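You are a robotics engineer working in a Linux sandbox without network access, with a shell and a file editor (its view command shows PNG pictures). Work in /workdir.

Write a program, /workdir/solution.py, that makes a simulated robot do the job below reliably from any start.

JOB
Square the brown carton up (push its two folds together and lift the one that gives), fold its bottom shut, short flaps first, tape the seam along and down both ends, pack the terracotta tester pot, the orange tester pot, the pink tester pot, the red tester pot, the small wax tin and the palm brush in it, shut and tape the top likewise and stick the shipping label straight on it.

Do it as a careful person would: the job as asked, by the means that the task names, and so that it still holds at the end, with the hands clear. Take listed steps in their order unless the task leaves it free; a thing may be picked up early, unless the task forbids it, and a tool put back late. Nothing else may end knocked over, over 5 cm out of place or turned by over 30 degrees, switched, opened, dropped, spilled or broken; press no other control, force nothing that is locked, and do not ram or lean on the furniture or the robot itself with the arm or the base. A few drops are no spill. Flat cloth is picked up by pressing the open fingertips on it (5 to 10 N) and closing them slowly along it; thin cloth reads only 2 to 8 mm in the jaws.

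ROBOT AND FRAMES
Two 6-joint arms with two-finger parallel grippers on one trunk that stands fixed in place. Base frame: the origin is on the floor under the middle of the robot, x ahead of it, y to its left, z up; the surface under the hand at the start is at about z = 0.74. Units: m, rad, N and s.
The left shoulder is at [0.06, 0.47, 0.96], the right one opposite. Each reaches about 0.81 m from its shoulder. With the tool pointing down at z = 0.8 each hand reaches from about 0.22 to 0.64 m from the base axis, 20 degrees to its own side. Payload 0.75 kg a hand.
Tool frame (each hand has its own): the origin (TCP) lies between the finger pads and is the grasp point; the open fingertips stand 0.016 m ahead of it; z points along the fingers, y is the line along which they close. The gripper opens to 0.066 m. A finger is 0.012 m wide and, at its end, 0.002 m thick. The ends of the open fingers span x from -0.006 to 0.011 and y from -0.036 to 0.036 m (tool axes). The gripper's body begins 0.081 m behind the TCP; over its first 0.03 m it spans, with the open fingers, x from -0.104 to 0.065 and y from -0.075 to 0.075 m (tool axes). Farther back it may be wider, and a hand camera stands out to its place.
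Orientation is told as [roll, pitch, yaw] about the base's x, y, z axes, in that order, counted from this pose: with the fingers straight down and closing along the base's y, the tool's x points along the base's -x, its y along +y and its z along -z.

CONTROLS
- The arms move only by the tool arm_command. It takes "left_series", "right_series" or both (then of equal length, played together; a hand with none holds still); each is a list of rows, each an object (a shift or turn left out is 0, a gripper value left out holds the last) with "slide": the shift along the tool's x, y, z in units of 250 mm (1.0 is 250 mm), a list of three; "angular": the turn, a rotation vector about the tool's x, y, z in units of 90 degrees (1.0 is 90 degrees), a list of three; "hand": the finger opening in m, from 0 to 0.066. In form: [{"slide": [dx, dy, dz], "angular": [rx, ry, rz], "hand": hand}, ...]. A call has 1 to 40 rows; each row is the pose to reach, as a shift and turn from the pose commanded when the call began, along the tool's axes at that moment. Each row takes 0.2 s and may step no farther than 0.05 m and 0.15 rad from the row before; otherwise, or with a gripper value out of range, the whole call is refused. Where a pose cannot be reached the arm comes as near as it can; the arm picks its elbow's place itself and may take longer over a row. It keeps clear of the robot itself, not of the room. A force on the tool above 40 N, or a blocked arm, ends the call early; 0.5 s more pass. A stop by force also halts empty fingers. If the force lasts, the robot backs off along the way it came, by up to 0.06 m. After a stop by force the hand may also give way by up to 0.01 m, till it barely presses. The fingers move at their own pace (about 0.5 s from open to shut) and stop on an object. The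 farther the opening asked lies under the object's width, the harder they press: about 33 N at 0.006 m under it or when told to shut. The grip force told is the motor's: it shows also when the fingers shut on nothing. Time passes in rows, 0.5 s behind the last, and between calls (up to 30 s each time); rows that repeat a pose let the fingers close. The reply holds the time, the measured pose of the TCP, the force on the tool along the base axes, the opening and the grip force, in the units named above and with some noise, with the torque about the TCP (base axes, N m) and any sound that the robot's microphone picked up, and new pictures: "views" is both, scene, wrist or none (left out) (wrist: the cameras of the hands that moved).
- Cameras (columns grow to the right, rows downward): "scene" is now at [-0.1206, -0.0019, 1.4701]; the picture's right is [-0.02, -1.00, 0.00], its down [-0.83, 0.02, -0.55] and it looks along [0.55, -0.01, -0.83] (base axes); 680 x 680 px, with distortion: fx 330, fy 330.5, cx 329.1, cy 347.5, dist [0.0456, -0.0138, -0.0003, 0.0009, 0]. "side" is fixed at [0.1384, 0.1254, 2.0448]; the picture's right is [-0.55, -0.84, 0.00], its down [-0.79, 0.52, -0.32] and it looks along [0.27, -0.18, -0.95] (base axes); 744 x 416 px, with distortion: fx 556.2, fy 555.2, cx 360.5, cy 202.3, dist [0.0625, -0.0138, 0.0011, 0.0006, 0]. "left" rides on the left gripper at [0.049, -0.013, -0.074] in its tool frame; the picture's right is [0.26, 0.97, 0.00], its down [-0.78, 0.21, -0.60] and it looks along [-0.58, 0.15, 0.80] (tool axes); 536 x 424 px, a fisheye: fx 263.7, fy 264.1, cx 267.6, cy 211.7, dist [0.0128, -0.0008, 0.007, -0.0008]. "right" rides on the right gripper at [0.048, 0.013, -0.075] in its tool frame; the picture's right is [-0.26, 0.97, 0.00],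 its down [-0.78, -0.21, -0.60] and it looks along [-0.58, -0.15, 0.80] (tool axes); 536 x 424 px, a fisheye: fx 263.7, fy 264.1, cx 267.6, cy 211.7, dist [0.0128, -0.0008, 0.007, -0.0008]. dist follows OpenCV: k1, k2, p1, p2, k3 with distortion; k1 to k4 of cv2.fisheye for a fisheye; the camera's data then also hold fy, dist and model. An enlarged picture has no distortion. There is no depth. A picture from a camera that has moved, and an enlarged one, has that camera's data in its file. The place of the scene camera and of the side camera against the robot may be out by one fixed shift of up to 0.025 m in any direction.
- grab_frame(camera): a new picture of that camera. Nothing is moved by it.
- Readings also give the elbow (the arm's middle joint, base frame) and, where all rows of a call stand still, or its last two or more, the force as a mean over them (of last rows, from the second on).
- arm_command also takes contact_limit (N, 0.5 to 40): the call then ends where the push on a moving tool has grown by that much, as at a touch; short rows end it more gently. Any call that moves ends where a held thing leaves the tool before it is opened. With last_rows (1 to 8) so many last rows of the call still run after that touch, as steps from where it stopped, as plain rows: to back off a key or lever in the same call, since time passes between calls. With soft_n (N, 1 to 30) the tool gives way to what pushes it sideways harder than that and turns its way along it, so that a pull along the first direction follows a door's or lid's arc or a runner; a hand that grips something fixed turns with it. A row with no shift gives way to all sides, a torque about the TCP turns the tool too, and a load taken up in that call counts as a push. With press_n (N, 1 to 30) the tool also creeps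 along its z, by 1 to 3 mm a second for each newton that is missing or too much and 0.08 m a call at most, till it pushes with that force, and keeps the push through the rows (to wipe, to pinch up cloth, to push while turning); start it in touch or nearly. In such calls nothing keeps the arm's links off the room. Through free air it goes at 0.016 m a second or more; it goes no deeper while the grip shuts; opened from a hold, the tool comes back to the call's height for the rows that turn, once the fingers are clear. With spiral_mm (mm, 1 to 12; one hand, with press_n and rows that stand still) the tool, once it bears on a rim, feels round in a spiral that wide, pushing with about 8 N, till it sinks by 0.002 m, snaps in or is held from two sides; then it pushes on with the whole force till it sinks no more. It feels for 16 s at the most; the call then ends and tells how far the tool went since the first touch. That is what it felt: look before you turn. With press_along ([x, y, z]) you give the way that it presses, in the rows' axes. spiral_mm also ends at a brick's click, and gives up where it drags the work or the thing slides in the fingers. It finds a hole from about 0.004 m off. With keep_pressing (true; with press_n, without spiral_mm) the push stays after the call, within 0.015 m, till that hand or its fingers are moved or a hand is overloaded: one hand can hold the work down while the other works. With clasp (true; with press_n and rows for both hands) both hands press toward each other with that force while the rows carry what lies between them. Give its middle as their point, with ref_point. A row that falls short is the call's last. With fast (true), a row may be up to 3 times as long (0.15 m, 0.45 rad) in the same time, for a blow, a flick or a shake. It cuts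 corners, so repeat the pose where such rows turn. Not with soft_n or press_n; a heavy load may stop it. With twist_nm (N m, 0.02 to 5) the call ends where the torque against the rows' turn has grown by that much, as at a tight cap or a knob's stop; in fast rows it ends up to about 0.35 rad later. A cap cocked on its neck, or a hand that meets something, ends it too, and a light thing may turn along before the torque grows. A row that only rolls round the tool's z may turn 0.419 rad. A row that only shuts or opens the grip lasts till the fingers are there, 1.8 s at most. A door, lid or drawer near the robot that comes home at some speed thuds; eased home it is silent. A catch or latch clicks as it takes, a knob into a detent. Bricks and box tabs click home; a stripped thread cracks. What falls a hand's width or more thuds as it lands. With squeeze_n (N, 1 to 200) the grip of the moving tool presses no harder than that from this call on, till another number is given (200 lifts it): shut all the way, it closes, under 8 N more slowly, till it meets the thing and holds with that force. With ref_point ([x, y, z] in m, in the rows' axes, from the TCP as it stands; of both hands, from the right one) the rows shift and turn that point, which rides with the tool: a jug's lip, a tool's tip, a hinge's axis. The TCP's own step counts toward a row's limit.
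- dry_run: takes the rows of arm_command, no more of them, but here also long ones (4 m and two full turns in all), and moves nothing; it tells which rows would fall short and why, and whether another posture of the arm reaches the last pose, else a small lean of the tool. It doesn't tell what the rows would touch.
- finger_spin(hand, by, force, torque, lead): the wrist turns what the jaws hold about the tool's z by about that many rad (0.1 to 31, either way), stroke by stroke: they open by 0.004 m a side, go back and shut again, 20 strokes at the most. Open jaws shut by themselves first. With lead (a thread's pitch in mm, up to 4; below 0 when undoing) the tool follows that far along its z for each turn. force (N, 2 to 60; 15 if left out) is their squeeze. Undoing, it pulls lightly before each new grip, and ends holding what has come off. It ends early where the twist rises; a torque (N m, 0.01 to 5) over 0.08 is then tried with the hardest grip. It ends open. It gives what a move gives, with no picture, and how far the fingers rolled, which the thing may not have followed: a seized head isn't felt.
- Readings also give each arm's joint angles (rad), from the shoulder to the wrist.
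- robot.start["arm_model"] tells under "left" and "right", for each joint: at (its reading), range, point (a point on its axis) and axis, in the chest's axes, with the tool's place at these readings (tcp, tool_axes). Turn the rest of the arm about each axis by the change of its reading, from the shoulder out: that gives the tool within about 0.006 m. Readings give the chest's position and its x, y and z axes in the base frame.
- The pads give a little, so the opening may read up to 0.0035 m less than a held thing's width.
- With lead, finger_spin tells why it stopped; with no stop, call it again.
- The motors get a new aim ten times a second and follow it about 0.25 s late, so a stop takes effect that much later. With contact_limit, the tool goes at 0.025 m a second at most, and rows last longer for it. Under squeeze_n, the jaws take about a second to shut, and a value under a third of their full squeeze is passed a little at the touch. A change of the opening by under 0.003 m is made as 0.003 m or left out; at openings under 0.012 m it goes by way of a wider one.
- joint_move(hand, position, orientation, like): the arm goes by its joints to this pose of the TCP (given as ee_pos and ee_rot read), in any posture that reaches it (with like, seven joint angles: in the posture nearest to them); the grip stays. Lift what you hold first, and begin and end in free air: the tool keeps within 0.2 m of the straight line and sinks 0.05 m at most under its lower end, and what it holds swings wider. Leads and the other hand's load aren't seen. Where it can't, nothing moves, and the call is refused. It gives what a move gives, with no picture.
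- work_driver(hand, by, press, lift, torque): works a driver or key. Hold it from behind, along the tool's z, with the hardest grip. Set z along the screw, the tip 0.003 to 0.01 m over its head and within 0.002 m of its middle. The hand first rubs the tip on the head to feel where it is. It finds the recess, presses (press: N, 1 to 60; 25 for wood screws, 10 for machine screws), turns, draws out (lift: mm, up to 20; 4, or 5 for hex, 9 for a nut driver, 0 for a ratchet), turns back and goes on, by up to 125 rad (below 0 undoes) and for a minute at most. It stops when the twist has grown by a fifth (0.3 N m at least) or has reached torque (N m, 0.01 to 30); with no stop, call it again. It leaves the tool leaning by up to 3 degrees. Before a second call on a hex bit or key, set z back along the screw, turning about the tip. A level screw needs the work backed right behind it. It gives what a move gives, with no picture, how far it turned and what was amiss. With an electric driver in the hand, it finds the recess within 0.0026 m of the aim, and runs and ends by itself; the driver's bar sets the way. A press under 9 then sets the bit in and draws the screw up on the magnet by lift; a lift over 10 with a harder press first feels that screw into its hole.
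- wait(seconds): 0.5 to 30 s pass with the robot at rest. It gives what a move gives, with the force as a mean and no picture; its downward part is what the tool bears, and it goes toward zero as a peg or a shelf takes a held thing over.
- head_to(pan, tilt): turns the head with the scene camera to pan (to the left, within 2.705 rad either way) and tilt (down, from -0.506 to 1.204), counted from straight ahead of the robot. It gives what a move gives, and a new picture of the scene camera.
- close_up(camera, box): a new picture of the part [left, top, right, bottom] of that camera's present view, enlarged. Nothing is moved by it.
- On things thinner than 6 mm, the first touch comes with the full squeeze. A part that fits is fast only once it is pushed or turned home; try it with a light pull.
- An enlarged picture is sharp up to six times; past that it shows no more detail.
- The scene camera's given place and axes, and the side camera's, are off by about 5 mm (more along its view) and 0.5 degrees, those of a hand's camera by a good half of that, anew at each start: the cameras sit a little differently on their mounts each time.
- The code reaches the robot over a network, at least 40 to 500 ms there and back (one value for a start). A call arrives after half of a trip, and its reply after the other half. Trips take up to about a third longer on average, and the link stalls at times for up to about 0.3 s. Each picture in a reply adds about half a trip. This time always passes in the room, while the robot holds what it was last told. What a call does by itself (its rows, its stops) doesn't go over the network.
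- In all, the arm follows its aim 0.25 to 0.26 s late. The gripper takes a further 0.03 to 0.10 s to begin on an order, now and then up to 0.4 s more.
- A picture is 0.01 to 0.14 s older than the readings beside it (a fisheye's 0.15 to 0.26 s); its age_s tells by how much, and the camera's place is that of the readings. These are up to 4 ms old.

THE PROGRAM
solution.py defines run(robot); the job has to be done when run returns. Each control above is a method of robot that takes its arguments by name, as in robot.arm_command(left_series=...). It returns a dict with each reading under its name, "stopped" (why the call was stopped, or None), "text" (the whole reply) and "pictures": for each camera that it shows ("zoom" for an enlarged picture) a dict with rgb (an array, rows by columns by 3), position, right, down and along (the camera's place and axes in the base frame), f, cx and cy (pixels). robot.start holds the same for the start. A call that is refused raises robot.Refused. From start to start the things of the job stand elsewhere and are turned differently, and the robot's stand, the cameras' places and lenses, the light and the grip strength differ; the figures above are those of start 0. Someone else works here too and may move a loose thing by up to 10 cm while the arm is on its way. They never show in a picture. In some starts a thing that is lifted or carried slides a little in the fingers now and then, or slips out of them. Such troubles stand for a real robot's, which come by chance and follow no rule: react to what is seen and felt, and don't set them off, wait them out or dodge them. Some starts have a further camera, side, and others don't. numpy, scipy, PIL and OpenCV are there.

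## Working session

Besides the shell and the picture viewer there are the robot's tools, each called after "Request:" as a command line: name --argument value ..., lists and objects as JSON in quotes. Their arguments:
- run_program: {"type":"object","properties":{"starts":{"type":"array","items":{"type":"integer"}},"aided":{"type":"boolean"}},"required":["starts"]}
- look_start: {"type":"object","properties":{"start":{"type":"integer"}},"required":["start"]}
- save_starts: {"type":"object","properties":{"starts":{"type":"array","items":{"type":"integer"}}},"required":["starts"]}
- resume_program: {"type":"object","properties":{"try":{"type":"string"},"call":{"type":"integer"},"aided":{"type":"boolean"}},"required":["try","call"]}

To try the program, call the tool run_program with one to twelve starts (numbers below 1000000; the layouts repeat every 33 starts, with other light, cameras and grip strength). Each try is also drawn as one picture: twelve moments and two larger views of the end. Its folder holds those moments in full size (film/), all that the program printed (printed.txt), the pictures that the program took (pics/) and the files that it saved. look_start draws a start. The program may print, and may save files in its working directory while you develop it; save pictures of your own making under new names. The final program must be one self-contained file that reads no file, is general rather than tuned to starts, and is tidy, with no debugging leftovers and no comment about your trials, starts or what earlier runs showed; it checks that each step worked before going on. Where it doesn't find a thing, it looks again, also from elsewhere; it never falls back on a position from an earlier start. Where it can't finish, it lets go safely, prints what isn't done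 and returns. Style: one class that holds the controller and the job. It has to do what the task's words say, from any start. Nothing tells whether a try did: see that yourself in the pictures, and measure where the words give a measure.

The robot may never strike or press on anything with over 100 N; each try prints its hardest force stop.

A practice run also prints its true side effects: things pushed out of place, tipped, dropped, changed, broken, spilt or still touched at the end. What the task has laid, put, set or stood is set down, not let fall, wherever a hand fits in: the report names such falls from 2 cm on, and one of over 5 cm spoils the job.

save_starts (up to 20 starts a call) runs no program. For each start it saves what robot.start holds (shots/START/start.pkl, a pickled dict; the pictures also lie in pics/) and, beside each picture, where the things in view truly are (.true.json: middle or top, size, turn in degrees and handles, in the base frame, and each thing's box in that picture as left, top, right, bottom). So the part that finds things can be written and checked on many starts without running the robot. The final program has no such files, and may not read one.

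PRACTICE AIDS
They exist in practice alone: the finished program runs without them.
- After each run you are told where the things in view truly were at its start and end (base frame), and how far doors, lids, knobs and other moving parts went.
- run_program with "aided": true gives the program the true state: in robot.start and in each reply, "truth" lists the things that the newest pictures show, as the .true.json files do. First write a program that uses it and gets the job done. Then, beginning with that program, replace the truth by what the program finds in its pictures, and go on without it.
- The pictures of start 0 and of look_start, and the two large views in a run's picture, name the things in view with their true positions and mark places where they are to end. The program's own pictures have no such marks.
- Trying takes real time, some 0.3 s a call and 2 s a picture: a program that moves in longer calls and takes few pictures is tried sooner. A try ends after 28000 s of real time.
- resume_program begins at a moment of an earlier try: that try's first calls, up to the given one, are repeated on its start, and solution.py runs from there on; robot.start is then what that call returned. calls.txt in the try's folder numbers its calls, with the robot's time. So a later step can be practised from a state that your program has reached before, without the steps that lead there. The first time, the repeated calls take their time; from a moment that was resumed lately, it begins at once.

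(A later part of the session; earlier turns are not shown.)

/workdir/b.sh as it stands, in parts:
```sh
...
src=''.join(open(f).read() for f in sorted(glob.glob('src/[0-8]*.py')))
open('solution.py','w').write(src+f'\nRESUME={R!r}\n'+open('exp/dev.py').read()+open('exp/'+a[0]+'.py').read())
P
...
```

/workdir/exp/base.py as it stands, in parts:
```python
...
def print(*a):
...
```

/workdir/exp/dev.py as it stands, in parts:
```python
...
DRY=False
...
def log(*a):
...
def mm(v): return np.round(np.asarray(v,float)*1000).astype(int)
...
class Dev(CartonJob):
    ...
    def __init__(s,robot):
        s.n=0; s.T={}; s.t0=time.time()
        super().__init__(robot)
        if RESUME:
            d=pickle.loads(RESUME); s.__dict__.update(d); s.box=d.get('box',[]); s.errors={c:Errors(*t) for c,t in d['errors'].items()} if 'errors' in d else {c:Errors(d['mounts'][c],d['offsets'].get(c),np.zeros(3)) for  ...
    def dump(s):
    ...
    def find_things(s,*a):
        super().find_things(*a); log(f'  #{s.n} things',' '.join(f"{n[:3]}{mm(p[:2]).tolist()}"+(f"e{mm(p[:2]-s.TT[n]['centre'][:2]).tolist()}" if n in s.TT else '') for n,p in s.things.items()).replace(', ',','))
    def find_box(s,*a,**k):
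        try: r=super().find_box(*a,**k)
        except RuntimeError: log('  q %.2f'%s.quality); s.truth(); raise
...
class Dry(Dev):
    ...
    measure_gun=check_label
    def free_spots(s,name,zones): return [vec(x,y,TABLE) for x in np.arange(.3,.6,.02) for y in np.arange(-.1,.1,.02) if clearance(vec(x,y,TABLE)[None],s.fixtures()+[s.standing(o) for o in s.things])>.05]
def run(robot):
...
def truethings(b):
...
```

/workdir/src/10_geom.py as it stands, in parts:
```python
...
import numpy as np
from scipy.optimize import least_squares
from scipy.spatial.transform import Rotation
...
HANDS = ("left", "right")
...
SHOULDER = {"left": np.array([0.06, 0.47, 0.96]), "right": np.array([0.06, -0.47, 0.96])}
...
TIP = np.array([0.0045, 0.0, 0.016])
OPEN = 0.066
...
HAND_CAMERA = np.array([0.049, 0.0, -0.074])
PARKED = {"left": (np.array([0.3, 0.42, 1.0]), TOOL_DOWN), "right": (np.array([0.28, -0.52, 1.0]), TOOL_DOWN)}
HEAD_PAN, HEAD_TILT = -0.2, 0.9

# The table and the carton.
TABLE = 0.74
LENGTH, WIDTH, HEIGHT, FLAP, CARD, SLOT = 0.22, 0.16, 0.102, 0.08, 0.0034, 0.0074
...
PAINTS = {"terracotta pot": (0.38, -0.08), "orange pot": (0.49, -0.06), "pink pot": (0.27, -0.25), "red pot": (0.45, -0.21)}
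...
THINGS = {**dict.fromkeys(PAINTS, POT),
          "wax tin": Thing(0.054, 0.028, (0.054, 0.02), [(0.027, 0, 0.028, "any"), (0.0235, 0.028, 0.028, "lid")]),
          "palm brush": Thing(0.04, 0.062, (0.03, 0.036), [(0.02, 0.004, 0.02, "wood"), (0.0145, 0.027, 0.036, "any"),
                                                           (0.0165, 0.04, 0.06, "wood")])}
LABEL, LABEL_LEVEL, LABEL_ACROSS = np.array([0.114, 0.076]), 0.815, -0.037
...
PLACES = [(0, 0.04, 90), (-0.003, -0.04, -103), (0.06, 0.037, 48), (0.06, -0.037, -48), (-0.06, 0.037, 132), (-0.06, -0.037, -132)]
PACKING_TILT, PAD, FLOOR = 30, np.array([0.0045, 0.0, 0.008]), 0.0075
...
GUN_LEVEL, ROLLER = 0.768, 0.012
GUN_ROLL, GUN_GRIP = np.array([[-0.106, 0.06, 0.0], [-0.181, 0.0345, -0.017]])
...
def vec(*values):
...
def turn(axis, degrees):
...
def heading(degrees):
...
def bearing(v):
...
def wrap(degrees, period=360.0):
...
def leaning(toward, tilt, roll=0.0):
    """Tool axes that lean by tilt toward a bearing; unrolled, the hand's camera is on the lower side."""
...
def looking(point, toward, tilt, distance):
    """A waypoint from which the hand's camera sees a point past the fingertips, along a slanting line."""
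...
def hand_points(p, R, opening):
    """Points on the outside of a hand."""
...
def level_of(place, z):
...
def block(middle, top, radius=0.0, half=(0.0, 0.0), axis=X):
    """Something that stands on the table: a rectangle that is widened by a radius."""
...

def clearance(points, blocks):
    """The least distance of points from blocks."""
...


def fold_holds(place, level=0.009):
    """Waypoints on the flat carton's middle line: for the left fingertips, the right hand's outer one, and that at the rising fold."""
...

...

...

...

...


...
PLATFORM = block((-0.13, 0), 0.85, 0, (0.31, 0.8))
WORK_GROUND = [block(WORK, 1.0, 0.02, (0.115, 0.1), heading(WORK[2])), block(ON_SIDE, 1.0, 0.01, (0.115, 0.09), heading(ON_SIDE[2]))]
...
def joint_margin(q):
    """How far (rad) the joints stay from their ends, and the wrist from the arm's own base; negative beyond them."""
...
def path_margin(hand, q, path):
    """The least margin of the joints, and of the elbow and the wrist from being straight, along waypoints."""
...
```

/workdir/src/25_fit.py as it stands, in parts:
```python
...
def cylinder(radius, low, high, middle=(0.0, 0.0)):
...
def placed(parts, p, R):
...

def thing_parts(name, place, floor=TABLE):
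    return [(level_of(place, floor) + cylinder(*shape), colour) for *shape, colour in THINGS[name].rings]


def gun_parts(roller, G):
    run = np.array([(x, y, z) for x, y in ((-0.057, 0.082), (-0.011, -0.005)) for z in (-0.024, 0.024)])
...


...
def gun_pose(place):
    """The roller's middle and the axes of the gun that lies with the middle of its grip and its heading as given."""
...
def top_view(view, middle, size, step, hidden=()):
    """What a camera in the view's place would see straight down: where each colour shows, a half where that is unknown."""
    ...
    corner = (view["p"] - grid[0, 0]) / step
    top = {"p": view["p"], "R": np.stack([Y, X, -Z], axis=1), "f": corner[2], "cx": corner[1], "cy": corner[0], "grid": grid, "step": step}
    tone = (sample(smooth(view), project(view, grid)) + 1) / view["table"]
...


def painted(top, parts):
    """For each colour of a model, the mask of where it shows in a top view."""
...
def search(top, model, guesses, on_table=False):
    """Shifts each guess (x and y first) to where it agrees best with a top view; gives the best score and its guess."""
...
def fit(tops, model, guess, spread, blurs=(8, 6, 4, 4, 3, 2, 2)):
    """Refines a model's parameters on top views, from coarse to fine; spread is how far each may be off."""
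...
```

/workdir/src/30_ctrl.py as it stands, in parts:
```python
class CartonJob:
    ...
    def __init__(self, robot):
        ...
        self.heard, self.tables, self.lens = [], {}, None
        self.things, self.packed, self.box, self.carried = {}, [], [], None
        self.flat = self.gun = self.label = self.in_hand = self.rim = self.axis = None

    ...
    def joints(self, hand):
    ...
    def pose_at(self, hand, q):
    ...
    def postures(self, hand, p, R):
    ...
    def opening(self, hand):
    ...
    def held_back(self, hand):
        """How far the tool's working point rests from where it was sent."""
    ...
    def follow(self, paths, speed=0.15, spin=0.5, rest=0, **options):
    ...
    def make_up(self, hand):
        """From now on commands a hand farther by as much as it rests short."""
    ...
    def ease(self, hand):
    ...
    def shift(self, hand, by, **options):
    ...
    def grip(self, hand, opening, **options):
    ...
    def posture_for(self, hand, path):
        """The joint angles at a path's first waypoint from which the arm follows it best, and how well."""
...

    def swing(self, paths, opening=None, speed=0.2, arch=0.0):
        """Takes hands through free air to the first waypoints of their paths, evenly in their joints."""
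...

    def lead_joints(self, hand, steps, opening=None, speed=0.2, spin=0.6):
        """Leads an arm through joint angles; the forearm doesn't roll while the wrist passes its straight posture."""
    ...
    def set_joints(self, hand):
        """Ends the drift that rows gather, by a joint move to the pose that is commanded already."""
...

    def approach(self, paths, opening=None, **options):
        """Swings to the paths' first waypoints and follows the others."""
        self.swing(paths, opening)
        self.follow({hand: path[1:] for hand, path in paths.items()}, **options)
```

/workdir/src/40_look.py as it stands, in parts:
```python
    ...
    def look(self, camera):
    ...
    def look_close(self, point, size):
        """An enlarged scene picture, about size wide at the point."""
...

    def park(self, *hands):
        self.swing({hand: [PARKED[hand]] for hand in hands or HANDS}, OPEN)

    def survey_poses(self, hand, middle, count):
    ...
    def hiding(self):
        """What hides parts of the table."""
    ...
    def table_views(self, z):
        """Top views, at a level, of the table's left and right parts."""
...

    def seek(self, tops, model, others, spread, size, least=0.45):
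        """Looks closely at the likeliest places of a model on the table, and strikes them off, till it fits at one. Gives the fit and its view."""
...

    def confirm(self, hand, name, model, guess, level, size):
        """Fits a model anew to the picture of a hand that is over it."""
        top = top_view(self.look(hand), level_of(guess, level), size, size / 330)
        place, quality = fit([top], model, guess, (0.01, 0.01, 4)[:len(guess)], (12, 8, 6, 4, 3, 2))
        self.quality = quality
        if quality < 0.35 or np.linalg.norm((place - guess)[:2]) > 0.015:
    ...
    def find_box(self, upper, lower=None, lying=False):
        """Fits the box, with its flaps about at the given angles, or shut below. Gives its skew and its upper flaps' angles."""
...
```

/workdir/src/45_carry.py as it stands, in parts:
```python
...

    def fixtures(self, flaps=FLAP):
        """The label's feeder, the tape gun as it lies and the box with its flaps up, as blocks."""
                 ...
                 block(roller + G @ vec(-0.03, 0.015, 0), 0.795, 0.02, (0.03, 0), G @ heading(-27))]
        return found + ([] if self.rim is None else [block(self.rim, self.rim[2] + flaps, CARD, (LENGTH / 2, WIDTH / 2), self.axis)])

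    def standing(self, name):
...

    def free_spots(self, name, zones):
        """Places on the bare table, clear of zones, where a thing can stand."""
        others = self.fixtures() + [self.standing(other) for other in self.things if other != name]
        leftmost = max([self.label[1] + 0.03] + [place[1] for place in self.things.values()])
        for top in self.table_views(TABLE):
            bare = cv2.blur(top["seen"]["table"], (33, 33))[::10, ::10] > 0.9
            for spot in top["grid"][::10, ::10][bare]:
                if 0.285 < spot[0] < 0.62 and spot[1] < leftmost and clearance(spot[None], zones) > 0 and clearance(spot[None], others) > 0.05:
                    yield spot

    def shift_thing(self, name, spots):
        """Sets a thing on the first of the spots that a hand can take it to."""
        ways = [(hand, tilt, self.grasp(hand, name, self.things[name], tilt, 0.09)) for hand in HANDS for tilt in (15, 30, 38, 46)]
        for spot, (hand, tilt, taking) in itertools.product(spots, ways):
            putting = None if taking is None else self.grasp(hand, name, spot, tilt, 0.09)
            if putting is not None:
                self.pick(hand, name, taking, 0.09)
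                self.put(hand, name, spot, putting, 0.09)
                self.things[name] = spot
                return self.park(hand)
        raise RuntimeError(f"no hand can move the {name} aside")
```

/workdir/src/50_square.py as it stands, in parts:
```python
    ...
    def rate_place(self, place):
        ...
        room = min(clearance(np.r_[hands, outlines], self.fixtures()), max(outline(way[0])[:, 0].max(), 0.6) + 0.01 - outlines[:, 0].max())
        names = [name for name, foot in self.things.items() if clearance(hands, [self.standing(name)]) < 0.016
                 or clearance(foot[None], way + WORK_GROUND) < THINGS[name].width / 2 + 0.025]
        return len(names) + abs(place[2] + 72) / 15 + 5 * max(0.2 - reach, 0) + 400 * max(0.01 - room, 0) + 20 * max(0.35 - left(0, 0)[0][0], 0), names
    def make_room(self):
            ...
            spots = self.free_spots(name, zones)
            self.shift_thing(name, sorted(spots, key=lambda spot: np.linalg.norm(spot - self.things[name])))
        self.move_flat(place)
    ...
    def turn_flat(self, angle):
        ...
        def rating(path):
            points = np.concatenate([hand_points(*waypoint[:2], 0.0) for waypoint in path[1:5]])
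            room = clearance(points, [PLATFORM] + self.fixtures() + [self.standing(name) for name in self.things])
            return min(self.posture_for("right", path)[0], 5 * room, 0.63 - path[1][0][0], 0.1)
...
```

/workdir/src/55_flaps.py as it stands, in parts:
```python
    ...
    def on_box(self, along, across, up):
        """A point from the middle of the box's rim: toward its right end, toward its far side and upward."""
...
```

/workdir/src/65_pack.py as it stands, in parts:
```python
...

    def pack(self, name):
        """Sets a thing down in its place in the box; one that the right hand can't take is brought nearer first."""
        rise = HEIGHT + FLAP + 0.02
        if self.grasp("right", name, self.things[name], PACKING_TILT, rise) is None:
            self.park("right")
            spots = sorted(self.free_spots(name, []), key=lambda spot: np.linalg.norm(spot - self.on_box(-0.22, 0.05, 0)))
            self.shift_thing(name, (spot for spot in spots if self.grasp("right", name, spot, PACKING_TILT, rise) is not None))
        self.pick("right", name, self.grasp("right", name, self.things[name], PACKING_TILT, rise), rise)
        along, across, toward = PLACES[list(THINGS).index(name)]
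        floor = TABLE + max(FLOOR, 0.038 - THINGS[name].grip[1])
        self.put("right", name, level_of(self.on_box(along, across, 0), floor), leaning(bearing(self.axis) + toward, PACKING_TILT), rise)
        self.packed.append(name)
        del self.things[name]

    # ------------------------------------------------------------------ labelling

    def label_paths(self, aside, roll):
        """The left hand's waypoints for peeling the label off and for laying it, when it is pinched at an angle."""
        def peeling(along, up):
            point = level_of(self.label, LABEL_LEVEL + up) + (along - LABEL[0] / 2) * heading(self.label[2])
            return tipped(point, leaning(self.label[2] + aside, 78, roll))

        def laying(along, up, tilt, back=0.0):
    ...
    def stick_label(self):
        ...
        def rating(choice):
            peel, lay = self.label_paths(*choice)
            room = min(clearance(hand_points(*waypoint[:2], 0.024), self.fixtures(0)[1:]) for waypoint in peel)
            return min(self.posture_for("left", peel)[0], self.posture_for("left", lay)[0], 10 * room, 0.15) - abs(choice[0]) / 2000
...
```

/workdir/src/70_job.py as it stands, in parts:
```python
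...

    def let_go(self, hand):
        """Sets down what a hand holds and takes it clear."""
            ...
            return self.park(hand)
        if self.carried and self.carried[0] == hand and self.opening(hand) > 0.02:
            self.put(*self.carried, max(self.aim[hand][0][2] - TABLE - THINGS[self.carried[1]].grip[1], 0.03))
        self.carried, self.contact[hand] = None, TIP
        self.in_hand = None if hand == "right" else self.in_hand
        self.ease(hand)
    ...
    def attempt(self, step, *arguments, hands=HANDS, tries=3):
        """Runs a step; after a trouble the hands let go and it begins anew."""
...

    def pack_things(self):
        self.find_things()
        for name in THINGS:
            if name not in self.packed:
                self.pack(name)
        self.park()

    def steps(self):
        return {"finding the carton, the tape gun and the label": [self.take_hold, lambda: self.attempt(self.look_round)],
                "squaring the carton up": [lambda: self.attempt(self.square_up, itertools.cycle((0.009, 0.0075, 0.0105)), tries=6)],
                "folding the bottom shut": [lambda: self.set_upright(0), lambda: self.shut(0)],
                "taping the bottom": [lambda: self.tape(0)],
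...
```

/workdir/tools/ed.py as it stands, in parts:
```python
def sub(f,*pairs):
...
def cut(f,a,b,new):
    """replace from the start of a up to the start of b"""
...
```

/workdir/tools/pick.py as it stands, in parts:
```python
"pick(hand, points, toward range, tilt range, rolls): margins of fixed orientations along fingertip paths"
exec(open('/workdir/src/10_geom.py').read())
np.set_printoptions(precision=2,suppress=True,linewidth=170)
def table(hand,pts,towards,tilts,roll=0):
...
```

View /workdir/tmp/m.png

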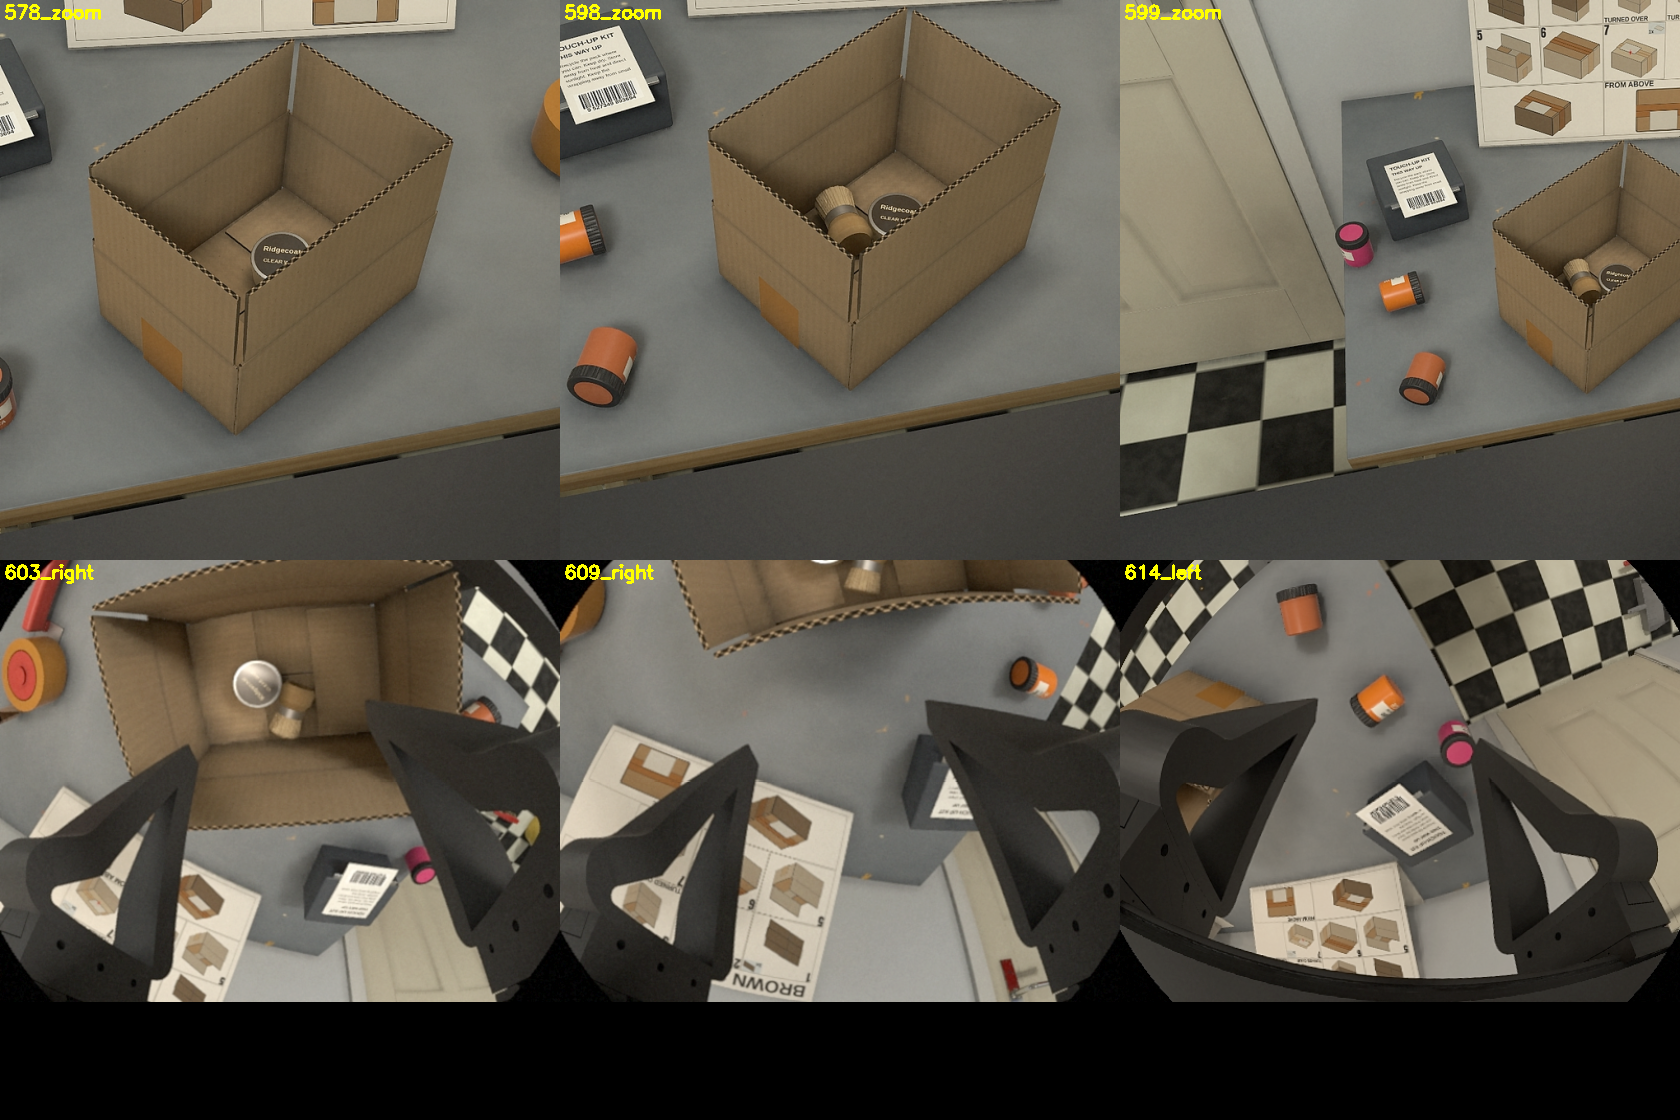

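```bash
cd /workdir; cp -r src tmp/src_099; cat > tmp/p.py <<'E'
from tools.ed import *
f='src/25_fit.py'
cut(f,'def thing_parts(','def gun_parts(','''def thing_parts(name, place, eye):
    """A thing that stands at a place (x, y), or lies there with its top toward a heading (x, y, heading)."""
    thing = THINGS[name]
    parts = [(cylinder(*shape), colour) for *shape, colour in thing.rings]
    if len(place) == 2:
        return placed(parts, level_of(place, TABLE), np.eye(3))
    foot = level_of(place, TABLE + thing.width / 2) - thing.height / 2 * heading(place[2])
    return placed(parts if (eye - foot) @ heading(place[2]) > 0 else parts[::-1], foot, turn(Z, place[2]) @ turn(Y, 90))


''')
sub(f,'"grid": grid, "step": step}','"grid": grid, "step": step,\n           "view": view}')
f='src/40_look.py'
cut(f,'    def seek(','    def confirm(','''    def searches(self, z, *hands):
        """Top views of the table: first the scene camera's, then one by one those from the hands' cameras."""
        yield self.table_views(z)
        for hand, place in LOOKOUTS:
            if hand in hands:
                middle = level_of(place, z)
                self.swing({hand: [looking(middle, bearing(middle - SHOULDER[hand]), 22, 0.3)]}, OPEN, over=self.hurdles())
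                view = self.look(hand)
                self.park(hand, over=self.hurdles())
                yield [top_view(view, middle - 0.08 * X, 0.5, 0.002, self.box)]

    def seek(self, tops, model, others, size, least=0.45):
        """Looks closely at the likeliest places of a model on the table, and strikes them off, till it fits at one. Gives the fit and its view."""
        def likeliest(top):
            return search(top, model, [np.r_[top["grid"].mean(axis=(0, 1))[:2], other] for other in others], True)

        view = tops[0]["view"]
        for _ in range(4):
            score, guess = max(map(likeliest, tops), key=lambda entry: entry[0])
            if score + 0.1 < least:
                break
            middle = level_of(guess, tops[0]["grid"][0, 0, 2])
            source = (view, self.box) if view["camera"] in HANDS else (self.look_close(middle, max(1.2 * size, 0.3)), self.hiding())
            close = top_view(source[0], middle, size, size / 300, source[1])
            found, quality = fit([close], model, guess, (0.01, 0.01, 1.8 / size)[:len(guess)])
            self.quality = (score, quality)
            for top in tops:
                struck = sum(painted(top, model(guess)).values()) > 0
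                for seen in top["seen"].values():
                    seen[struck] = 0
            if quality > least:
                return found, close
        return None, None

    def find_fixture(self, name, hand, level, *sought):
        for tops in self.searches(level, hand):
            found = self.seek(tops, *sought)[0]
            if found is not None:
                return found
        raise RuntimeError(f"the {name} is not to be seen")

    def find_gun(self):
        self.gun = self.find_fixture("tape gun", "right", GUN_LEVEL, lambda x: gun_parts(*gun_pose(x)), range(-180, 180, 10), 0.42)

    def find_label(self):
        self.label = self.find_fixture("label", "left", LABEL_LEVEL, feeder_parts, range(-80, 91, 10), 0.26, 0.6)

    def spot_thing(self, tops, name, missing):
        """Notes a thing like the named one that shows in top views, standing or lying, and strikes it off the missing ones."""
        def model(place):
            return thing_parts(name, place, tops[0]["view"]["p"])

        place, top = self.seek(tops, model, [()] + list(range(0, 360, 30)) * self.upset, 0.14)
        if place is not None:
            if name in PAINTS:
                paint = np.median(top["tones"][painted(top, model(place))["paint"] * top["seen"]["paint"] > 0], axis=0)
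                name = min(set(missing) & set(PAINTS), key=lambda name: np.linalg.norm(paint[1:] - PAINTS[name]))
            missing.remove(name)
            self.things[name] = place

    def find_things(self):
        """Finds the things that are still to be packed; one that the box hides is taken to be where it was last seen."""
        missing = [name for name in THINGS if name not in self.packed]
        for tops in self.searches(TABLE + 0.04, *HANDS):
            for name in list(missing):
                self.spot_thing(tops, name, missing)
            if set(missing) <= set(self.things):
                return
        name = next(name for name in missing if name not in self.things)
        if name != self.slipped:
            raise RuntimeError(f"the {name} is not to be seen")
        print(f"The {name} slipped into the box.")
        self.packed.append(name)

''')
sub(f,'''    def confirm(self, hand, name, model, guess, level, size):
        """Fits a model anew to the picture of a hand that is over it."""
        top = top_view(self.look(hand), level_of(guess, level), size, size / 330)
        place, quality = fit([top], model, guess, (0.01, 0.01, 4)[:len(guess)], (12, 8, 6, 4, 3, 2))
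''','''    def confirm(self, hand, name, model, guess, level, size):
        """Fits a model anew to the picture of a hand that is over it."""
        top = top_view(self.look(hand), level_of(guess, level), size, size / 330)
        place, quality = fit([top], model, guess, (0.01, 0.01, 1.6 / size)[:len(guess)], (12, 8, 6, 4, 3, 2))
''','''    def park(self, *hands):
        self.swing({hand: [PARKED[hand]] for hand in hands or HANDS}, OPEN)
''','''    def park(self, *hands, over=()):
        self.swing({hand: [PARKED[hand]] for hand in hands or HANDS}, OPEN, over=over)
''')
f='src/10_geom.py'
sub(f,'HEAD_PAN, HEAD_TILT = -0.2, 0.9\n','HEAD_PAN, HEAD_TILT = -0.2, 0.9\nLOOKOUTS = [("right", (0.62, -0.15)), ("left", (0.5, 0.05)), ("right", (0.55, -0.55)), ("left", (0.62, 0.2))]\n',
'from scipy.optimize import','from scipy.ndimage import maximum_filter1d\nfrom scipy.optimize import')
cut(f,'def clearance(','def fold_holds(','''def beside(points, ground):
    """The level distances of points from a block."""
    middle, axes, half, radius = ground[:4]
    beyond = np.abs((points[:, :2] - middle) @ axes.T) - half
    return np.linalg.norm(np.maximum(beyond, 0), axis=1) + np.minimum(beyond.max(axis=1), 0) - radius


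def clearance(points, blocks):
    """The least distance of points from blocks."""
    least = 1.0
    for ground in blocks:
        aside, above = beside(points, ground), points[:, 2] - ground[4]
        least = min(least, np.where((aside > 0) & (above > 0), np.hypot(aside, above), np.maximum(aside, above)).min())
    return least


def lift_over(p, R, blocks):
    """By how much a hand, with room for a thing in it, has to rise to pass over blocks."""
    points = np.r_[hand_points(p, R, OPEN), p + cylinder(0.03, -0.055, 0)]
    return max([0] + [np.max(ground[4] + 0.012 - points[beside(points, ground) < 0.02, 2], initial=0) for ground in blocks])


''')
f='src/30_ctrl.py'
cut(f,'    def swing(','    def lead_joints(','''    def raised(self, hand, q, lift):
        """The joint angles with the TCP higher; where that is out of reach, the whole arm is raised at its shoulder."""
        p, R = self.pose_at(hand, q)
        for higher in self.postures(hand, p + lift * Z, R)[:1]:
            return np.r_[higher[:3], q[3:]] if joint_margin(np.r_[higher[:3], q[3:]]) > 0.01 else q
        return q - 2 * lift * np.eye(6)[1]

    def swing(self, paths, opening=None, speed=0.2, over=()):
        """Takes hands through free air, and over blocks, to the first waypoints of their paths, evenly in their joints."""
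        for hand, path in paths.items():
            start, end = self.q[hand], self.posture_for(hand, path)[1]
            if joint_margin(end) < 0.01:
                raise RuntimeError(f"the {hand} hand can't reach {np.round(path[0][0], 3)}")
            steps = np.linspace(start, end, int(np.abs(end - start).max() / 0.08) + 2)
            poses = [self.pose_at(hand, q) for q in steps]
            sunk = np.linspace(poses[0][0][2], poses[-1][0][2], len(steps)) - [p[2] for p, _ in poses]
            lifts = np.maximum(sunk, maximum_filter1d([lift_over(*pose, over) for pose in poses], 3))
            steps = [self.raised(hand, q, lift) for q, lift in zip(steps, lifts)] + [end]
            self.lead_joints(hand, steps[int(lifts[0] == 0):len(lifts) + int(lifts[-1] > 0)], opening, speed)
            self.set_joints(hand)

''')
sub(f,'''    def approach(self, paths, opening=None, **options):''','''    def approach(self, paths, opening=None, over=(), **options):''','        self.swing(paths, opening)\n','        self.swing(paths, opening, over=over)\n',
'''        self.things, self.packed, self.box, self.carried = {}, [], [], None
''','''        self.things, self.packed, self.box, self.filled = {}, [], [], np.zeros(len(PLACES))
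        self.carried, self.slipped, self.upset = None, None, False
''')
f='src/45_carry.py'
cut(f,'    def fixtures(','    def free_spots(','''    def box_ground(self):
        return [] if self.rim is None else [block(self.rim, self.rim[2] + FLAP, CARD, (LENGTH / 2, WIDTH / 2), self.axis)]

    def fixtures(self):
        """The label's feeder and the tape gun as it lies, as blocks."""
        (roller, G), ahead = gun_pose(self.gun), heading(self.label[2])
        return [block(self.label + 0.014 * ahead, LABEL_LEVEL, 0, (0.072, 0.06), ahead), block(roller + G @ GUN_ROLL, 0.797, 0.054),
                block(roller + G @ vec(-0.23, 0.0345, 0), 0.785, 0, (0.065, 0.011), G[:, 0]),
                block(roller + G @ vec(-0.03, 0.015, 0), 0.795, 0.02, (0.03, 0), G @ heading(-27))]

    def thing_ground(self, name):
        thing, place = THINGS[name], self.things[name]
        if len(place) == 2:
            return block(place, TABLE + thing.height, thing.width / 2)
        return block(place, TABLE + thing.width, 0, (thing.height / 2, thing.width / 2), heading(place[2]))

    def hurdles(self, but=None):
        return self.box_ground() + self.fixtures() + [self.thing_ground(name) for name in self.things if name != but]

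    @staticmethod
    def holding(name, place, R, up=0.0):
        """A waypoint that has the pads at the grip of a thing, so far above a place on the table."""
        level = THINGS[name].grip[1] if len(place) == 2 else THINGS[name].width / 2
        return level_of(place, TABLE + level + up) - R @ PAD, R

    @staticmethod
    def gape(name):
        return min(OPEN, THINGS[name].width + 0.015)

    def grasp(self, hand, name, place, tilt, rise, slack=18):
        """The best axes of the tool, at a tilt, with which a hand can come down on a thing and lift it; None if there are none."""
        rated, others = [], self.hurdles(name) + [PLATFORM]
        for aside in range(-180, 180, 6):
            toward = bearing(level_of(place, 0) - SHOULDER[hand]) + aside
            askew = 0 if len(place) == 2 else abs(wrap(toward - place[2], 180))
            if askew <= slack:
                path = [self.holding(name, place, leaning(toward, tilt), up) for up in (rise, 0)]
                reach = min((path_margin(hand, q, path) for q in postures(hand, *path[0])[:1]), default=-1.0)
                room = clearance(hand_points(*path[1], self.gape(name)), others) if reach > 0.03 else 0.0
                if room > 0.003:
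                    rated.append((min(room, 0.02) / 0.02 + min(reach, 0.2) / 0.4 - abs(aside) / 400 - askew / 40, path[0][1]))
        return max(rated, key=lambda entry: entry[0], default=(0, None))[1]

    def pick(self, hand, name, R, rise):
        """Takes a thing by its grip, once the hand's camera has seen it there."""
        thing, over, place = THINGS[name], self.hurdles(), self.things.pop(name)
        self.approach({hand: [self.holding(name, place, R, up) for up in (max(rise, 0.09), 0.06)]}, self.gape(name), over)
        self.make_up(hand)
        eye = self.aim[hand][0] + R @ HAND_CAMERA
        place = self.confirm(hand, name, lambda x: thing_parts(name, x, eye), place, TABLE + thing.height / 2, 0.2)
        self.follow({hand: [self.holding(name, place, R, 0.035)]}, speed=0.08)
        self.make_up(hand)
        self.follow({hand: [self.holding(name, place, R)]}, speed=0.06)
        self.grip(hand, 0.0, squeeze_n=22)
        if not thing.grip[0] - 0.009 < self.opening(hand) < thing.width + 0.006:
            raise RuntimeError(f"the fingers missed the {name}")
        self.carried = (hand, name, place, R)
        self.ease(hand)
        self.follow({hand: [self.holding(name, place, R, 0.02)]}, speed=0.05)
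        self.follow({hand: [self.holding(name, place, R, rise)]}, speed=0.12)

    def lower(self, hand, name, place, R, rise, floor=0.0):
        """Takes a held thing over a place and lowers it till it rests; gives the height at which it does."""
        def at(up):
            return self.holding(name, place, R, up)

        self.swing({hand: [at(rise), at(floor)]}, speed=0.15, over=self.hurdles())
        self.make_up(hand)
        for up in (0.075, 0.055, 0.04, 0.025, 0.012, 0.002):
            if floor + up < rise:
                self.follow({hand: [at(floor + up)]}, speed=0.08 if up > 0.07 else 0.04)
                if up > 0.07:
                    self.make_up(hand)
                elif self.held_back(hand)[2] > 0.007:
                    up += self.held_back(hand)[2]
                    self.follow({hand: [at(floor + up - 0.002)]})
                    break
        return floor + up

    def release(self, hand, name, rise):
        if self.opening(hand) < 0.02:
            raise RuntimeError(f"the {name} was lost")
        self.grip(hand, THINGS[name].width + 0.009, squeeze_n=200)
        self.carried = None
        self.shift(hand, rise * Z, speed=0.1)
        self.ease(hand)

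    def put(self, hand, name, place, R):
        self.release(hand, name, 0.09 - self.lower(hand, name, place, R, 0.035))
        self.things[name] = place

''')
cut(f,'    def free_spots(',None,'''    def free_spots(self, name, zones):
        """Places on the bare table, clear of zones, where a thing can stand or lie as it does."""
        others = self.hurdles(name)
        leftmost = max([self.label[1] + 0.03] + [place[1] for place in self.things.values()])
        turns = [()] if len(self.things[name]) == 2 else range(0, 180, 20)
        for top in self.table_views(TABLE):
            bare = cv2.blur(top["seen"]["table"], (33, 33))[::10, ::10] > 0.9
            for spot in top["grid"][::10, ::10][bare]:
                if 0.285 < spot[0] < 0.62 and spot[1] < leftmost and clearance(spot[None], zones) > 0 and clearance(spot[None], others) > 0.05:
                    yield from (np.r_[spot[:2], yaw] for yaw in turns)

    def shift_thing(self, name, spots):
        """Sets a thing on the first of the spots that a hand can take it to."""
        ways = [(hand, tilt, self.grasp(hand, name, self.things[name], tilt, 0.09)) for hand in HANDS for tilt in (15, 30, 38, 46)]
        for spot in spots:
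            for hand, tilt, taking in ways:
                putting = None if taking is None else self.grasp(hand, name, spot, tilt, 0.09, 3)
                if putting is not None:
                    self.pick(hand, name, taking, 0.035)
                    self.put(hand, name, spot, putting)
                    return self.park(hand, over=self.hurdles())
        raise RuntimeError(f"no hand can move the {name} aside")
''')
f='src/65_pack.py'
cut(f,'    def pack(','    # ------------------------------------------------------------------ labelling','''    def pack(self, name):
        """Sets a thing down in the emptiest place in the box; one that the right hand can't take is only brought nearer."""
        rise = HEIGHT + FLAP + 0.02
        taking = self.grasp("right", name, self.things[name], PACKING_TILT, rise)
        if taking is None:
            spots = sorted(self.free_spots(name, []), key=lambda spot: np.linalg.norm((self.on_box(-0.22, 0.05, 0))[:2] - spot[:2]))
            return self.shift_thing(name, (spot for spot in spots if self.grasp("right", name, spot, PACKING_TILT, rise, 6) is not None))
        self.pick("right", name, taking, rise)
        number = self.filled.argmin()
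        along, across, toward = PLACES[number]
        place = np.r_[self.on_box(along, across, 0)[:2], self.carried[2][2:]]
        R = leaning(bearing(self.axis) + toward, PACKING_TILT)
        floor = max(FLOOR, TABLE + 0.038 - (self.holding(name, place, R)[0] + R @ PAD)[2])
        up = self.filled[number] = self.lower("right", name, place, R, rise, floor)
        height = THINGS[name].height if len(place) == 2 else THINGS[name].width
        if up + height > HEIGHT:
            raise RuntimeError("something lies in the way in the box")
        self.release("right", name, rise - up)
        self.filled[number] += height
        self.packed.append(name)

''')
sub(f,'self.fixtures(0)[1:]) for','self.hurdles()[:1]) for')
f='src/70_job.py'
cut(f,'        if self.carried and self.carried[0]','        self.in_hand = None if','''        if self.carried and self.carried[0] == hand:
            self.put_back(*self.carried)
        self.contact[hand] = TIP
''')
sub(f,'''    def let_go(self, hand):''','''    def put_back(self, hand, name, place, R):
        """Sets a carried thing down where it was taken from; notes one that slipped out over the box."""
        p = self.aim[hand][0]
        over_box = clearance(level_of(p, TABLE)[None], self.box_ground()) < 0.05
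        self.slipped, self.upset = name if over_box else None, True
        try:
            if self.opening(hand) > 0.02:
                self.shift(hand, lift_over(*self.aim[hand], self.box_ground()) * Z, speed=0.08)
                self.put(hand, name, place, R)
        finally:
            self.carried = None

    def let_go(self, hand):''')
cut(f,'    def pack_things(','    def steps(','''    def pack_things(self):
        for _ in range(4 * len(THINGS)):
            self.park()
            self.find_box([0] * 4)
            self.find_things()
            if not self.things:
                return
            self.pack(next(name for name in THINGS if name in self.things))
        raise RuntimeError("a thing stays out of the right hand's reach")

''')
f='src/50_square.py'
sub(f,'''        names = [name for name, foot in self.things.items() if clearance(hands, [self.standing(name)]) < 0.016
                 or clearance(foot[None], way + WORK_GROUND) < THINGS[name].width / 2 + 0.025]''','''        names = [name for name, spot in self.things.items() if clearance(hands, [self.thing_ground(name)]) < 0.016
                 or clearance(level_of(spot, TABLE)[None], way + WORK_GROUND) < THINGS[name].width / 2 + 0.025]''',
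'np.linalg.norm(spot - self.things[name])','np.linalg.norm(spot[:2] - self.things[name][:2])','[PLATFORM] + self.fixtures() + [self.standing(name) for name in self.things]','[PLATFORM] + self.hurdles()')
E
cat tools/ed.py; grep -n "arch" src/*.py | grep -v search
```

```text
def sub(f,*pairs):
    f='/workdir/'+f; s=open(f).read()
    for a,b in zip(pairs[::2],pairs[1::2]):
        assert s.count(a)==1,(f,a,s.count(a)); s=s.replace(a,b)
    open(f,'w').write(s)
def cut(f,a,b,new):
    """replace from the start of a up to the start of b"""
    f='/workdir/'+f; s=open(f).read(); assert s.count(a)==1,(a,s.count(a)); i=s.index(a); j=s.index(b,i+1) if b else len(s)
    open(f,'w').write(s[:i]+new+s[j:])
src/30_ctrl.py:165:    def swing(self, paths, opening=None, speed=0.2, arch=0.0):
src/30_ctrl.py:175:                sunk = self.aim[hand][0][2] + t * (path[0][0][2] - self.aim[hand][0][2]) + arch * sin(180 * t) - p[2]
```

```bash
cd /workdir && cat >> tmp/p.py <<'E'
sub('src/65_pack.py','self.hurdles()[:1]) for','self.box_ground(0)) for')
sub('src/45_carry.py','def box_ground(self):','def box_ground(self, flaps=FLAP):','self.rim[2] + FLAP, CARD','self.rim[2] + flaps, CARD',
"        self.carried = (hand, name, place, R)\n","        self.carried, self.slipped = (hand, name, place, R), None\n")
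E
PYTHONPATH=. python3 tmp/p.py && sed -n 1,40p tools/det3.py | cut -c1-220; cat runs/100_start0/pics/599_zoom.json | cut -c1-400; sed -n '/^def set_place/,/^def /p;/^def project/,/^def /p' src/20_see.py
```

```text
exec(open('/workdir/tools/lib.py').read())
def tableviews(r):
    S=states(r); st=pickle.loads(S[max(S)]); out=[]
    for f in sorted(glob.glob(rundir(r)+'/pics/*zoom.png')):
        v=runview(r,os.path.basename(f)[:8],st,st['tables']['scene'])
        h,w=v['rgb'].shape[:2]; d=v['R']@vec((w/2-v['cx'])/v['f'],(h/2-v['cy'])/v['f'],1); t=(v['p'][2]-.78)/-d[2]; c=v['p']+t*d; size=w/v['f']*t
        out.append((v,c,size))
    return out
if __name__=='__main__':
  ims=[]
  for r in ('79_1','79_2','79_4','79_8','78_12'):
    V=tableviews(r); T=runtruth(r); 
    big=[v for v,c,s in V if s>.7 and c[1]>-.02][-1],[v for v,c,s in V if s>.7 and c[1]<-.4][-1]
    for n in ('wax tin','palm brush','red pot'):
        C=[]
        for v,mid in zip(big,(vec(.5,.08,.78),vec(.5,-.5,.78))):
            tp=top_view(v,mid,.7,.002); m=lambda x:thing_parts(n,level_of(x,TABLE+THINGS[n].height/2),Z,v['p'])
            on=np.minimum(cv2.blur(tp['seen']['table']*tp['known'],(70,70))/.3,1)
            for i in range(3):
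                sc,g=search(tp,m,[mid[:2]],True); cl=top_view(v,level_of(g,.78),.14,.0005); x,q=fit([cl],m,g,(.01,.01)); radius,_,level,colour=THINGS[n].rings[-1]; inner,outer=(sample(cl['seen'][colour],project(cl,level_
                C.append((sc,q,x,v,rd))
                for a in tp['seen'].values(): a[sum(painted(tp,m(g)).values())>0]=0
        print(r,n,*['%.2f/%.2f/%.2f%s'%(sc,q,rd,'*'*int(np.linalg.norm(x-T[NAMES[n]]['centre'][:2])<.015)) for sc,q,x,v,rd in sorted(C,key=lambda c:-c[0])[:5]])
        for sc,q,x,v,parts in sorted(C,key=lambda c:-c[0])[:4]:
            im=overlay(v,[],level_of(x,.77),.14,190); ok=np.linalg.norm(x-T[NAMES[n]]['centre'][:2])<.015
            cv2.putText(im,'%.2f %.2f %s'%(sc,q,'OK'*int(ok)),(3,16),0,.55,(255,255,0),2); ims.append(im)
  sheet(ims,8)
{"position": [-0.1156, -0.0185, 1.4777], "right": [-0.1983, -0.9801, 0.0], "down": [-0.7679, 0.1553, -0.6215], "along": [0.6092, -0.1232, -0.7834], "f": 816.0, "cx": 524.3, "cy": 353.0, "age_s": 0.087}
def project(view, points):
    c = (np.asarray(points, float) - view["p"]) @ view["R"]
    k, model = view.get("dist"), view.get("model")
    if model == "fisheye":
        r = np.hypot(c[..., 0], c[..., 1]) + 1e-12
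        t = np.arctan2(r, c[..., 2])
        x, y = (c[..., i] / r * t * (1 + k[0] * t ** 2 + k[1] * t ** 4 + k[2] * t ** 6 + k[3] * t ** 8) for i in (0, 1))
    else:
        x, y = (c[..., i] / np.maximum(c[..., 2], 1e-4) for i in (0, 1))
        if model:
            r2 = np.minimum(x * x + y * y, 2.5)
            g = 1 + k[0] * r2 + k[1] * r2 ** 2 + k[4] * r2 ** 3
            x, y = x * g + 2 * k[2] * x * y + k[3] * (r2 + 2 * x * x), y * g + k[2] * (r2 + 2 * y * y) + 2 * k[3] * x * y
    return np.stack([view["cx"] + view["f"] * x, view["cy"] + view.get("fy", view["f"]) * y], axis=-1)


def sample(image, uv):
def set_place(view, errors):
    """Gives a view its camera's true place."""
    camera = view["camera"]
    u, _, v = np.linalg.svd(np.array([view["right"], view["down"], view["along"]]).T)
    p, R = view["position"] + u @ v @ errors[camera].seat[:3], u @ v @ Rotation.from_rotvec(errors[camera].seat[3:]).as_matrix()
    view["p"], view["R"] = corrected(camera, view["q"], errors[camera], p, R) if camera in HANDS else (p, R)
    return view


def finger_edges(view, errors, reach):
```

```bash
cd /workdir && cat > tmp/p.py <<'E'
from tools.ed import *
f='exp/dev.py'
sub(f,"s.quiet=True; s.rolling=False; s.t0=time.time()","s.quiet=True; s.rolling=False; s.t0=time.time(); s.things={n:(p[:2] if len(p)==3 and p[2]==TABLE else p) for n,p in s.things.items()}",
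'''f"{n[:3]}{mm(p[:2]).tolist()}"''','''f"{n[:3]}{mm(p[:2]).tolist()}"+(f"L{p[2]:.0f}" if len(p)>2 else '')''',
'''    def free_spots(s,name,zones): return [vec(x,y,TABLE) for x in np.arange(.3,.6,.02) for y in np.arange(-.1,.1,.02) if clearance(vec(x,y,TABLE)[None],s.fixtures()+[s.standing(o) for o in s.things])>.05]''',
'''    def free_spots(s,name,zones): return [np.r_[x,y,t] for x in np.arange(.3,.6,.02) for y in np.arange(-.1,.1,.02) if clearance(vec(x,y,TABLE)[None],s.hurdles())>.05 for t in ([()] if len(s.things[name])==2 else range(0,180,20))]''',
'''    def find_box(s,*a,**k):
        try:''','''    def seek(s,tops,model,others,*a):
        s.quality=(0,0); r=super().seek(tops,model,others,*a); s.seeks=getattr(s,'seeks','')[-200:]+' %s%d/%d'%('-' if r[0] is None else 'L' if len(r[0])>2 and a[0]<.2 else '',100*s.quality[0],100*s.quality[1]); return r
    def lower(s,*a):
        r=super().lower(*a); log(f'  #{s.n} lowered to',mm(r),'at',mm(a[2][:2])); return r
    def find_box(s,*a,**k):
        try:''',
"        super().find_things(*a); log(f'  #{s.n} things',","        s.seeks=''\n        try: super().find_things(*a)\n        finally: log('  seeks',s.seeks)\n        log(f'  #{s.n} things',")
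E
PYTHONPATH=. python3 tmp/p.py; cat > exp/e66.py <<'E'
def script(b):
    b.packed=['wax tin','palm brush']; b.things={}; b.upset=False
    if DRY: b.things={'terracotta pot':vec(.319,.06,158),'orange pot':vec(.46,.077,-90),'pink pot':vec(.556,.137),'red pot':vec(.308,-.682,106)}
    else:
        try: b.find_things()
        except RuntimeError as e: log(e)
        b.things={}
    b.upset=True
    b.attempt(b.pack_things,tries=6)
    b.swing({'right':[looking(level_of(b.rim,TABLE),40,5,.34)]}); b.look('right'); truethings(b); b.park()
E
./b.sh e66 100 560 | cut -c1-250; tail -30 tmp/dry/log.txt | cut -c1-120
```

```text
runs/100_start0 560
DRY t=287 ok
#564 t=2 real=0 > pick left terracotta pot 0.035
  #580 lowered to 2 at [320 -20]
#588 t=33 real=0 > pick right terracotta pot 0.202
  #608 lowered to 18 at [ 433 -170]
#614 t=73 real=1 > pick left orange pot 0.035
  #630 lowered to 2 at [320  20]
#638 t=109 real=1 > pick right orange pot 0.202
  #659 lowered to 18 at [ 363 -209]
#666 t=166 real=1 > pick left pink pot 0.035
  #682 lowered to 2 at [320  20]
#690 t=197 real=1 > pick right pink pot 0.202
  #710 lowered to 10 at [ 461 -223]
#716 t=237 real=2 > pick right red pot 0.202
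  #736 lowered to 18 at [ 398 -261]
end #749 t=287 real=2
```

Request:
resume_program --try "100_start0" --call 560 --aided true

```text
start 0: the program ran to its end; ended at 1500 s after 220 calls; force stops 0; side effects: kit brush was dropped, not set down; kit wax was dropped, not set down; small wax tin was let fall 19 cm into its place; palm brush was let fall 21 cm into its place; picture: runs/101_start0/film.png
truly, at the start (base frame, m): terracotta tester pot middle [0.328, -0.081, 0.766], turned -155.0 degrees; brown carton inside top [0.508, -0.178, 0.823], turned -100.0 degrees; orange tester pot middle [0.449, 0.143, 0.766], turned 113.0 degrees; pink tester pot middle [0.291, -0.003, 0.766], turned -177.0 degrees; red tester pot middle [0.373, 0.012, 0.766], turned 157.0 degrees; small wax tin middle [0.462, 0.035, 0.754], turned -81.0 degrees; palm brush middle [0.319, -0.188, 0.771], turned 37.0 degrees; shipping label middle [0.61, 0.033, 0.815], turned -78.0 degrees; brown carton back bottom flap middle [0.435, -0.327, 0.751], turned to 0.0 degrees (shut 90.0, open 0.0); brown carton left bottom flap middle [0.471, -0.141, 0.748], turned to 0.0 degrees (shut 90.0, open 0.0); brown carton front bottom flap middle [0.462, -0.17, 0.742], turned to 0.0 degrees (shut 90.0, open 0.0); brown carton right bottom flap middle [0.433, -0.357, 0.745], turned to -0.0 degrees (shut 90.0, open 0.0); label feeder middle [0.636, 0.038, 0.777], turned -78.0 degrees; brown carton back wall middle [0.525, -0.343, 0.751], turned to 178.0 degrees (shut 90.0, open 0.0); brown carton left wall middle [0.557, -0.156, 0.748], turned to 2.0 degrees (shut 90.0, open 0.0); brown carton back top flap middle [0.615, -0.358, 0.751], turned to 0.0 degrees (shut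 90.0, open 0.0)
truly, at the end (base frame, m): brown carton middle [0.464, -0.144, 0.792], turned -60.0 degrees; terracotta tester pot middle [0.453, -0.173, 0.772], turned -60.0 degrees; brown carton inside top [0.394, -0.185, 0.748], turned -60.0 degrees; orange tester pot middle [0.355, -0.208, 0.765], turned -59.0 degrees; pink tester pot middle [0.463, -0.224, 0.773], turned 123.0 degrees; red tester pot middle [0.394, -0.26, 0.769], turned -16.0 degrees; small wax tin middle [0.413, -0.21, 0.761], turned -113.0 degrees; palm brush middle [0.425, -0.147, 0.762], turned -65.0 degrees; shipping label middle [0.61, 0.033, 0.815], turned -78.0 degrees; brown carton back top flap middle [0.326, -0.23, 0.884], turned to 1.0 degrees (shut 90.0, open 0.0); brown carton right top flap middle [0.452, -0.283, 0.88], turned to 0.0 degrees (shut 90.0, open 0.0); red tape gun middle [0.472, -0.551, 0.769], turned -9.0 degrees; brown carton back wall middle [0.325, -0.23, 0.792], turned to 91.4 degrees (shut 90.0, open 0.0); brown carton right wall middle [0.451, -0.283, 0.792], turned to 88.6 degrees (shut 90.0, open 0.0); brown carton right bottom flap middle [0.43, -0.249, 0.745], turned to 89.8 degrees (shut 90.0, open 0.0); spindle middle [0.365, -0.865, 0.808], turned -90.0 degrees
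truly, parts that move: brown carton back bottom flap turns from 90 (shut) to 0 (open) degrees: 0 at the start, 0 to 90.2 on the way, 90.1 at the end; brown carton left bottom flap turns from 90 (shut) to 0 (open) degrees: 0 at the start, 0 to 89.9 on the way, 89.8 at the end; brown carton front bottom flap turns from 90 (shut) to 0 (open) degrees: 0 at the start, 0 to 90.2 on the way, 90.1 at the end; brown carton right bottom flap turns from 90 (shut) to 0 (open) degrees: -0 at the start, -0 to 89.9 on the way, 89.8 at the end; brown carton back wall turns from 90 (shut) to 0 (open) degrees: 178 at the start, 91.4 to 178 on the way, 91.4 at the end; brown carton left wall turns from 90 (shut) to 0 (open) degrees: 2 at the start, 2 to 88.6 on the way, 88.6 at the end; brown carton back top flap turns from 90 (shut) to 0 (open) degrees: 0 at the start, 0 to 1.2 on the way, 1 at the end; brown carton right top flap turns from 90 (shut) to 0 (open) degrees: 0 at the start, 0 to 0 on the way, 0 at the end
```

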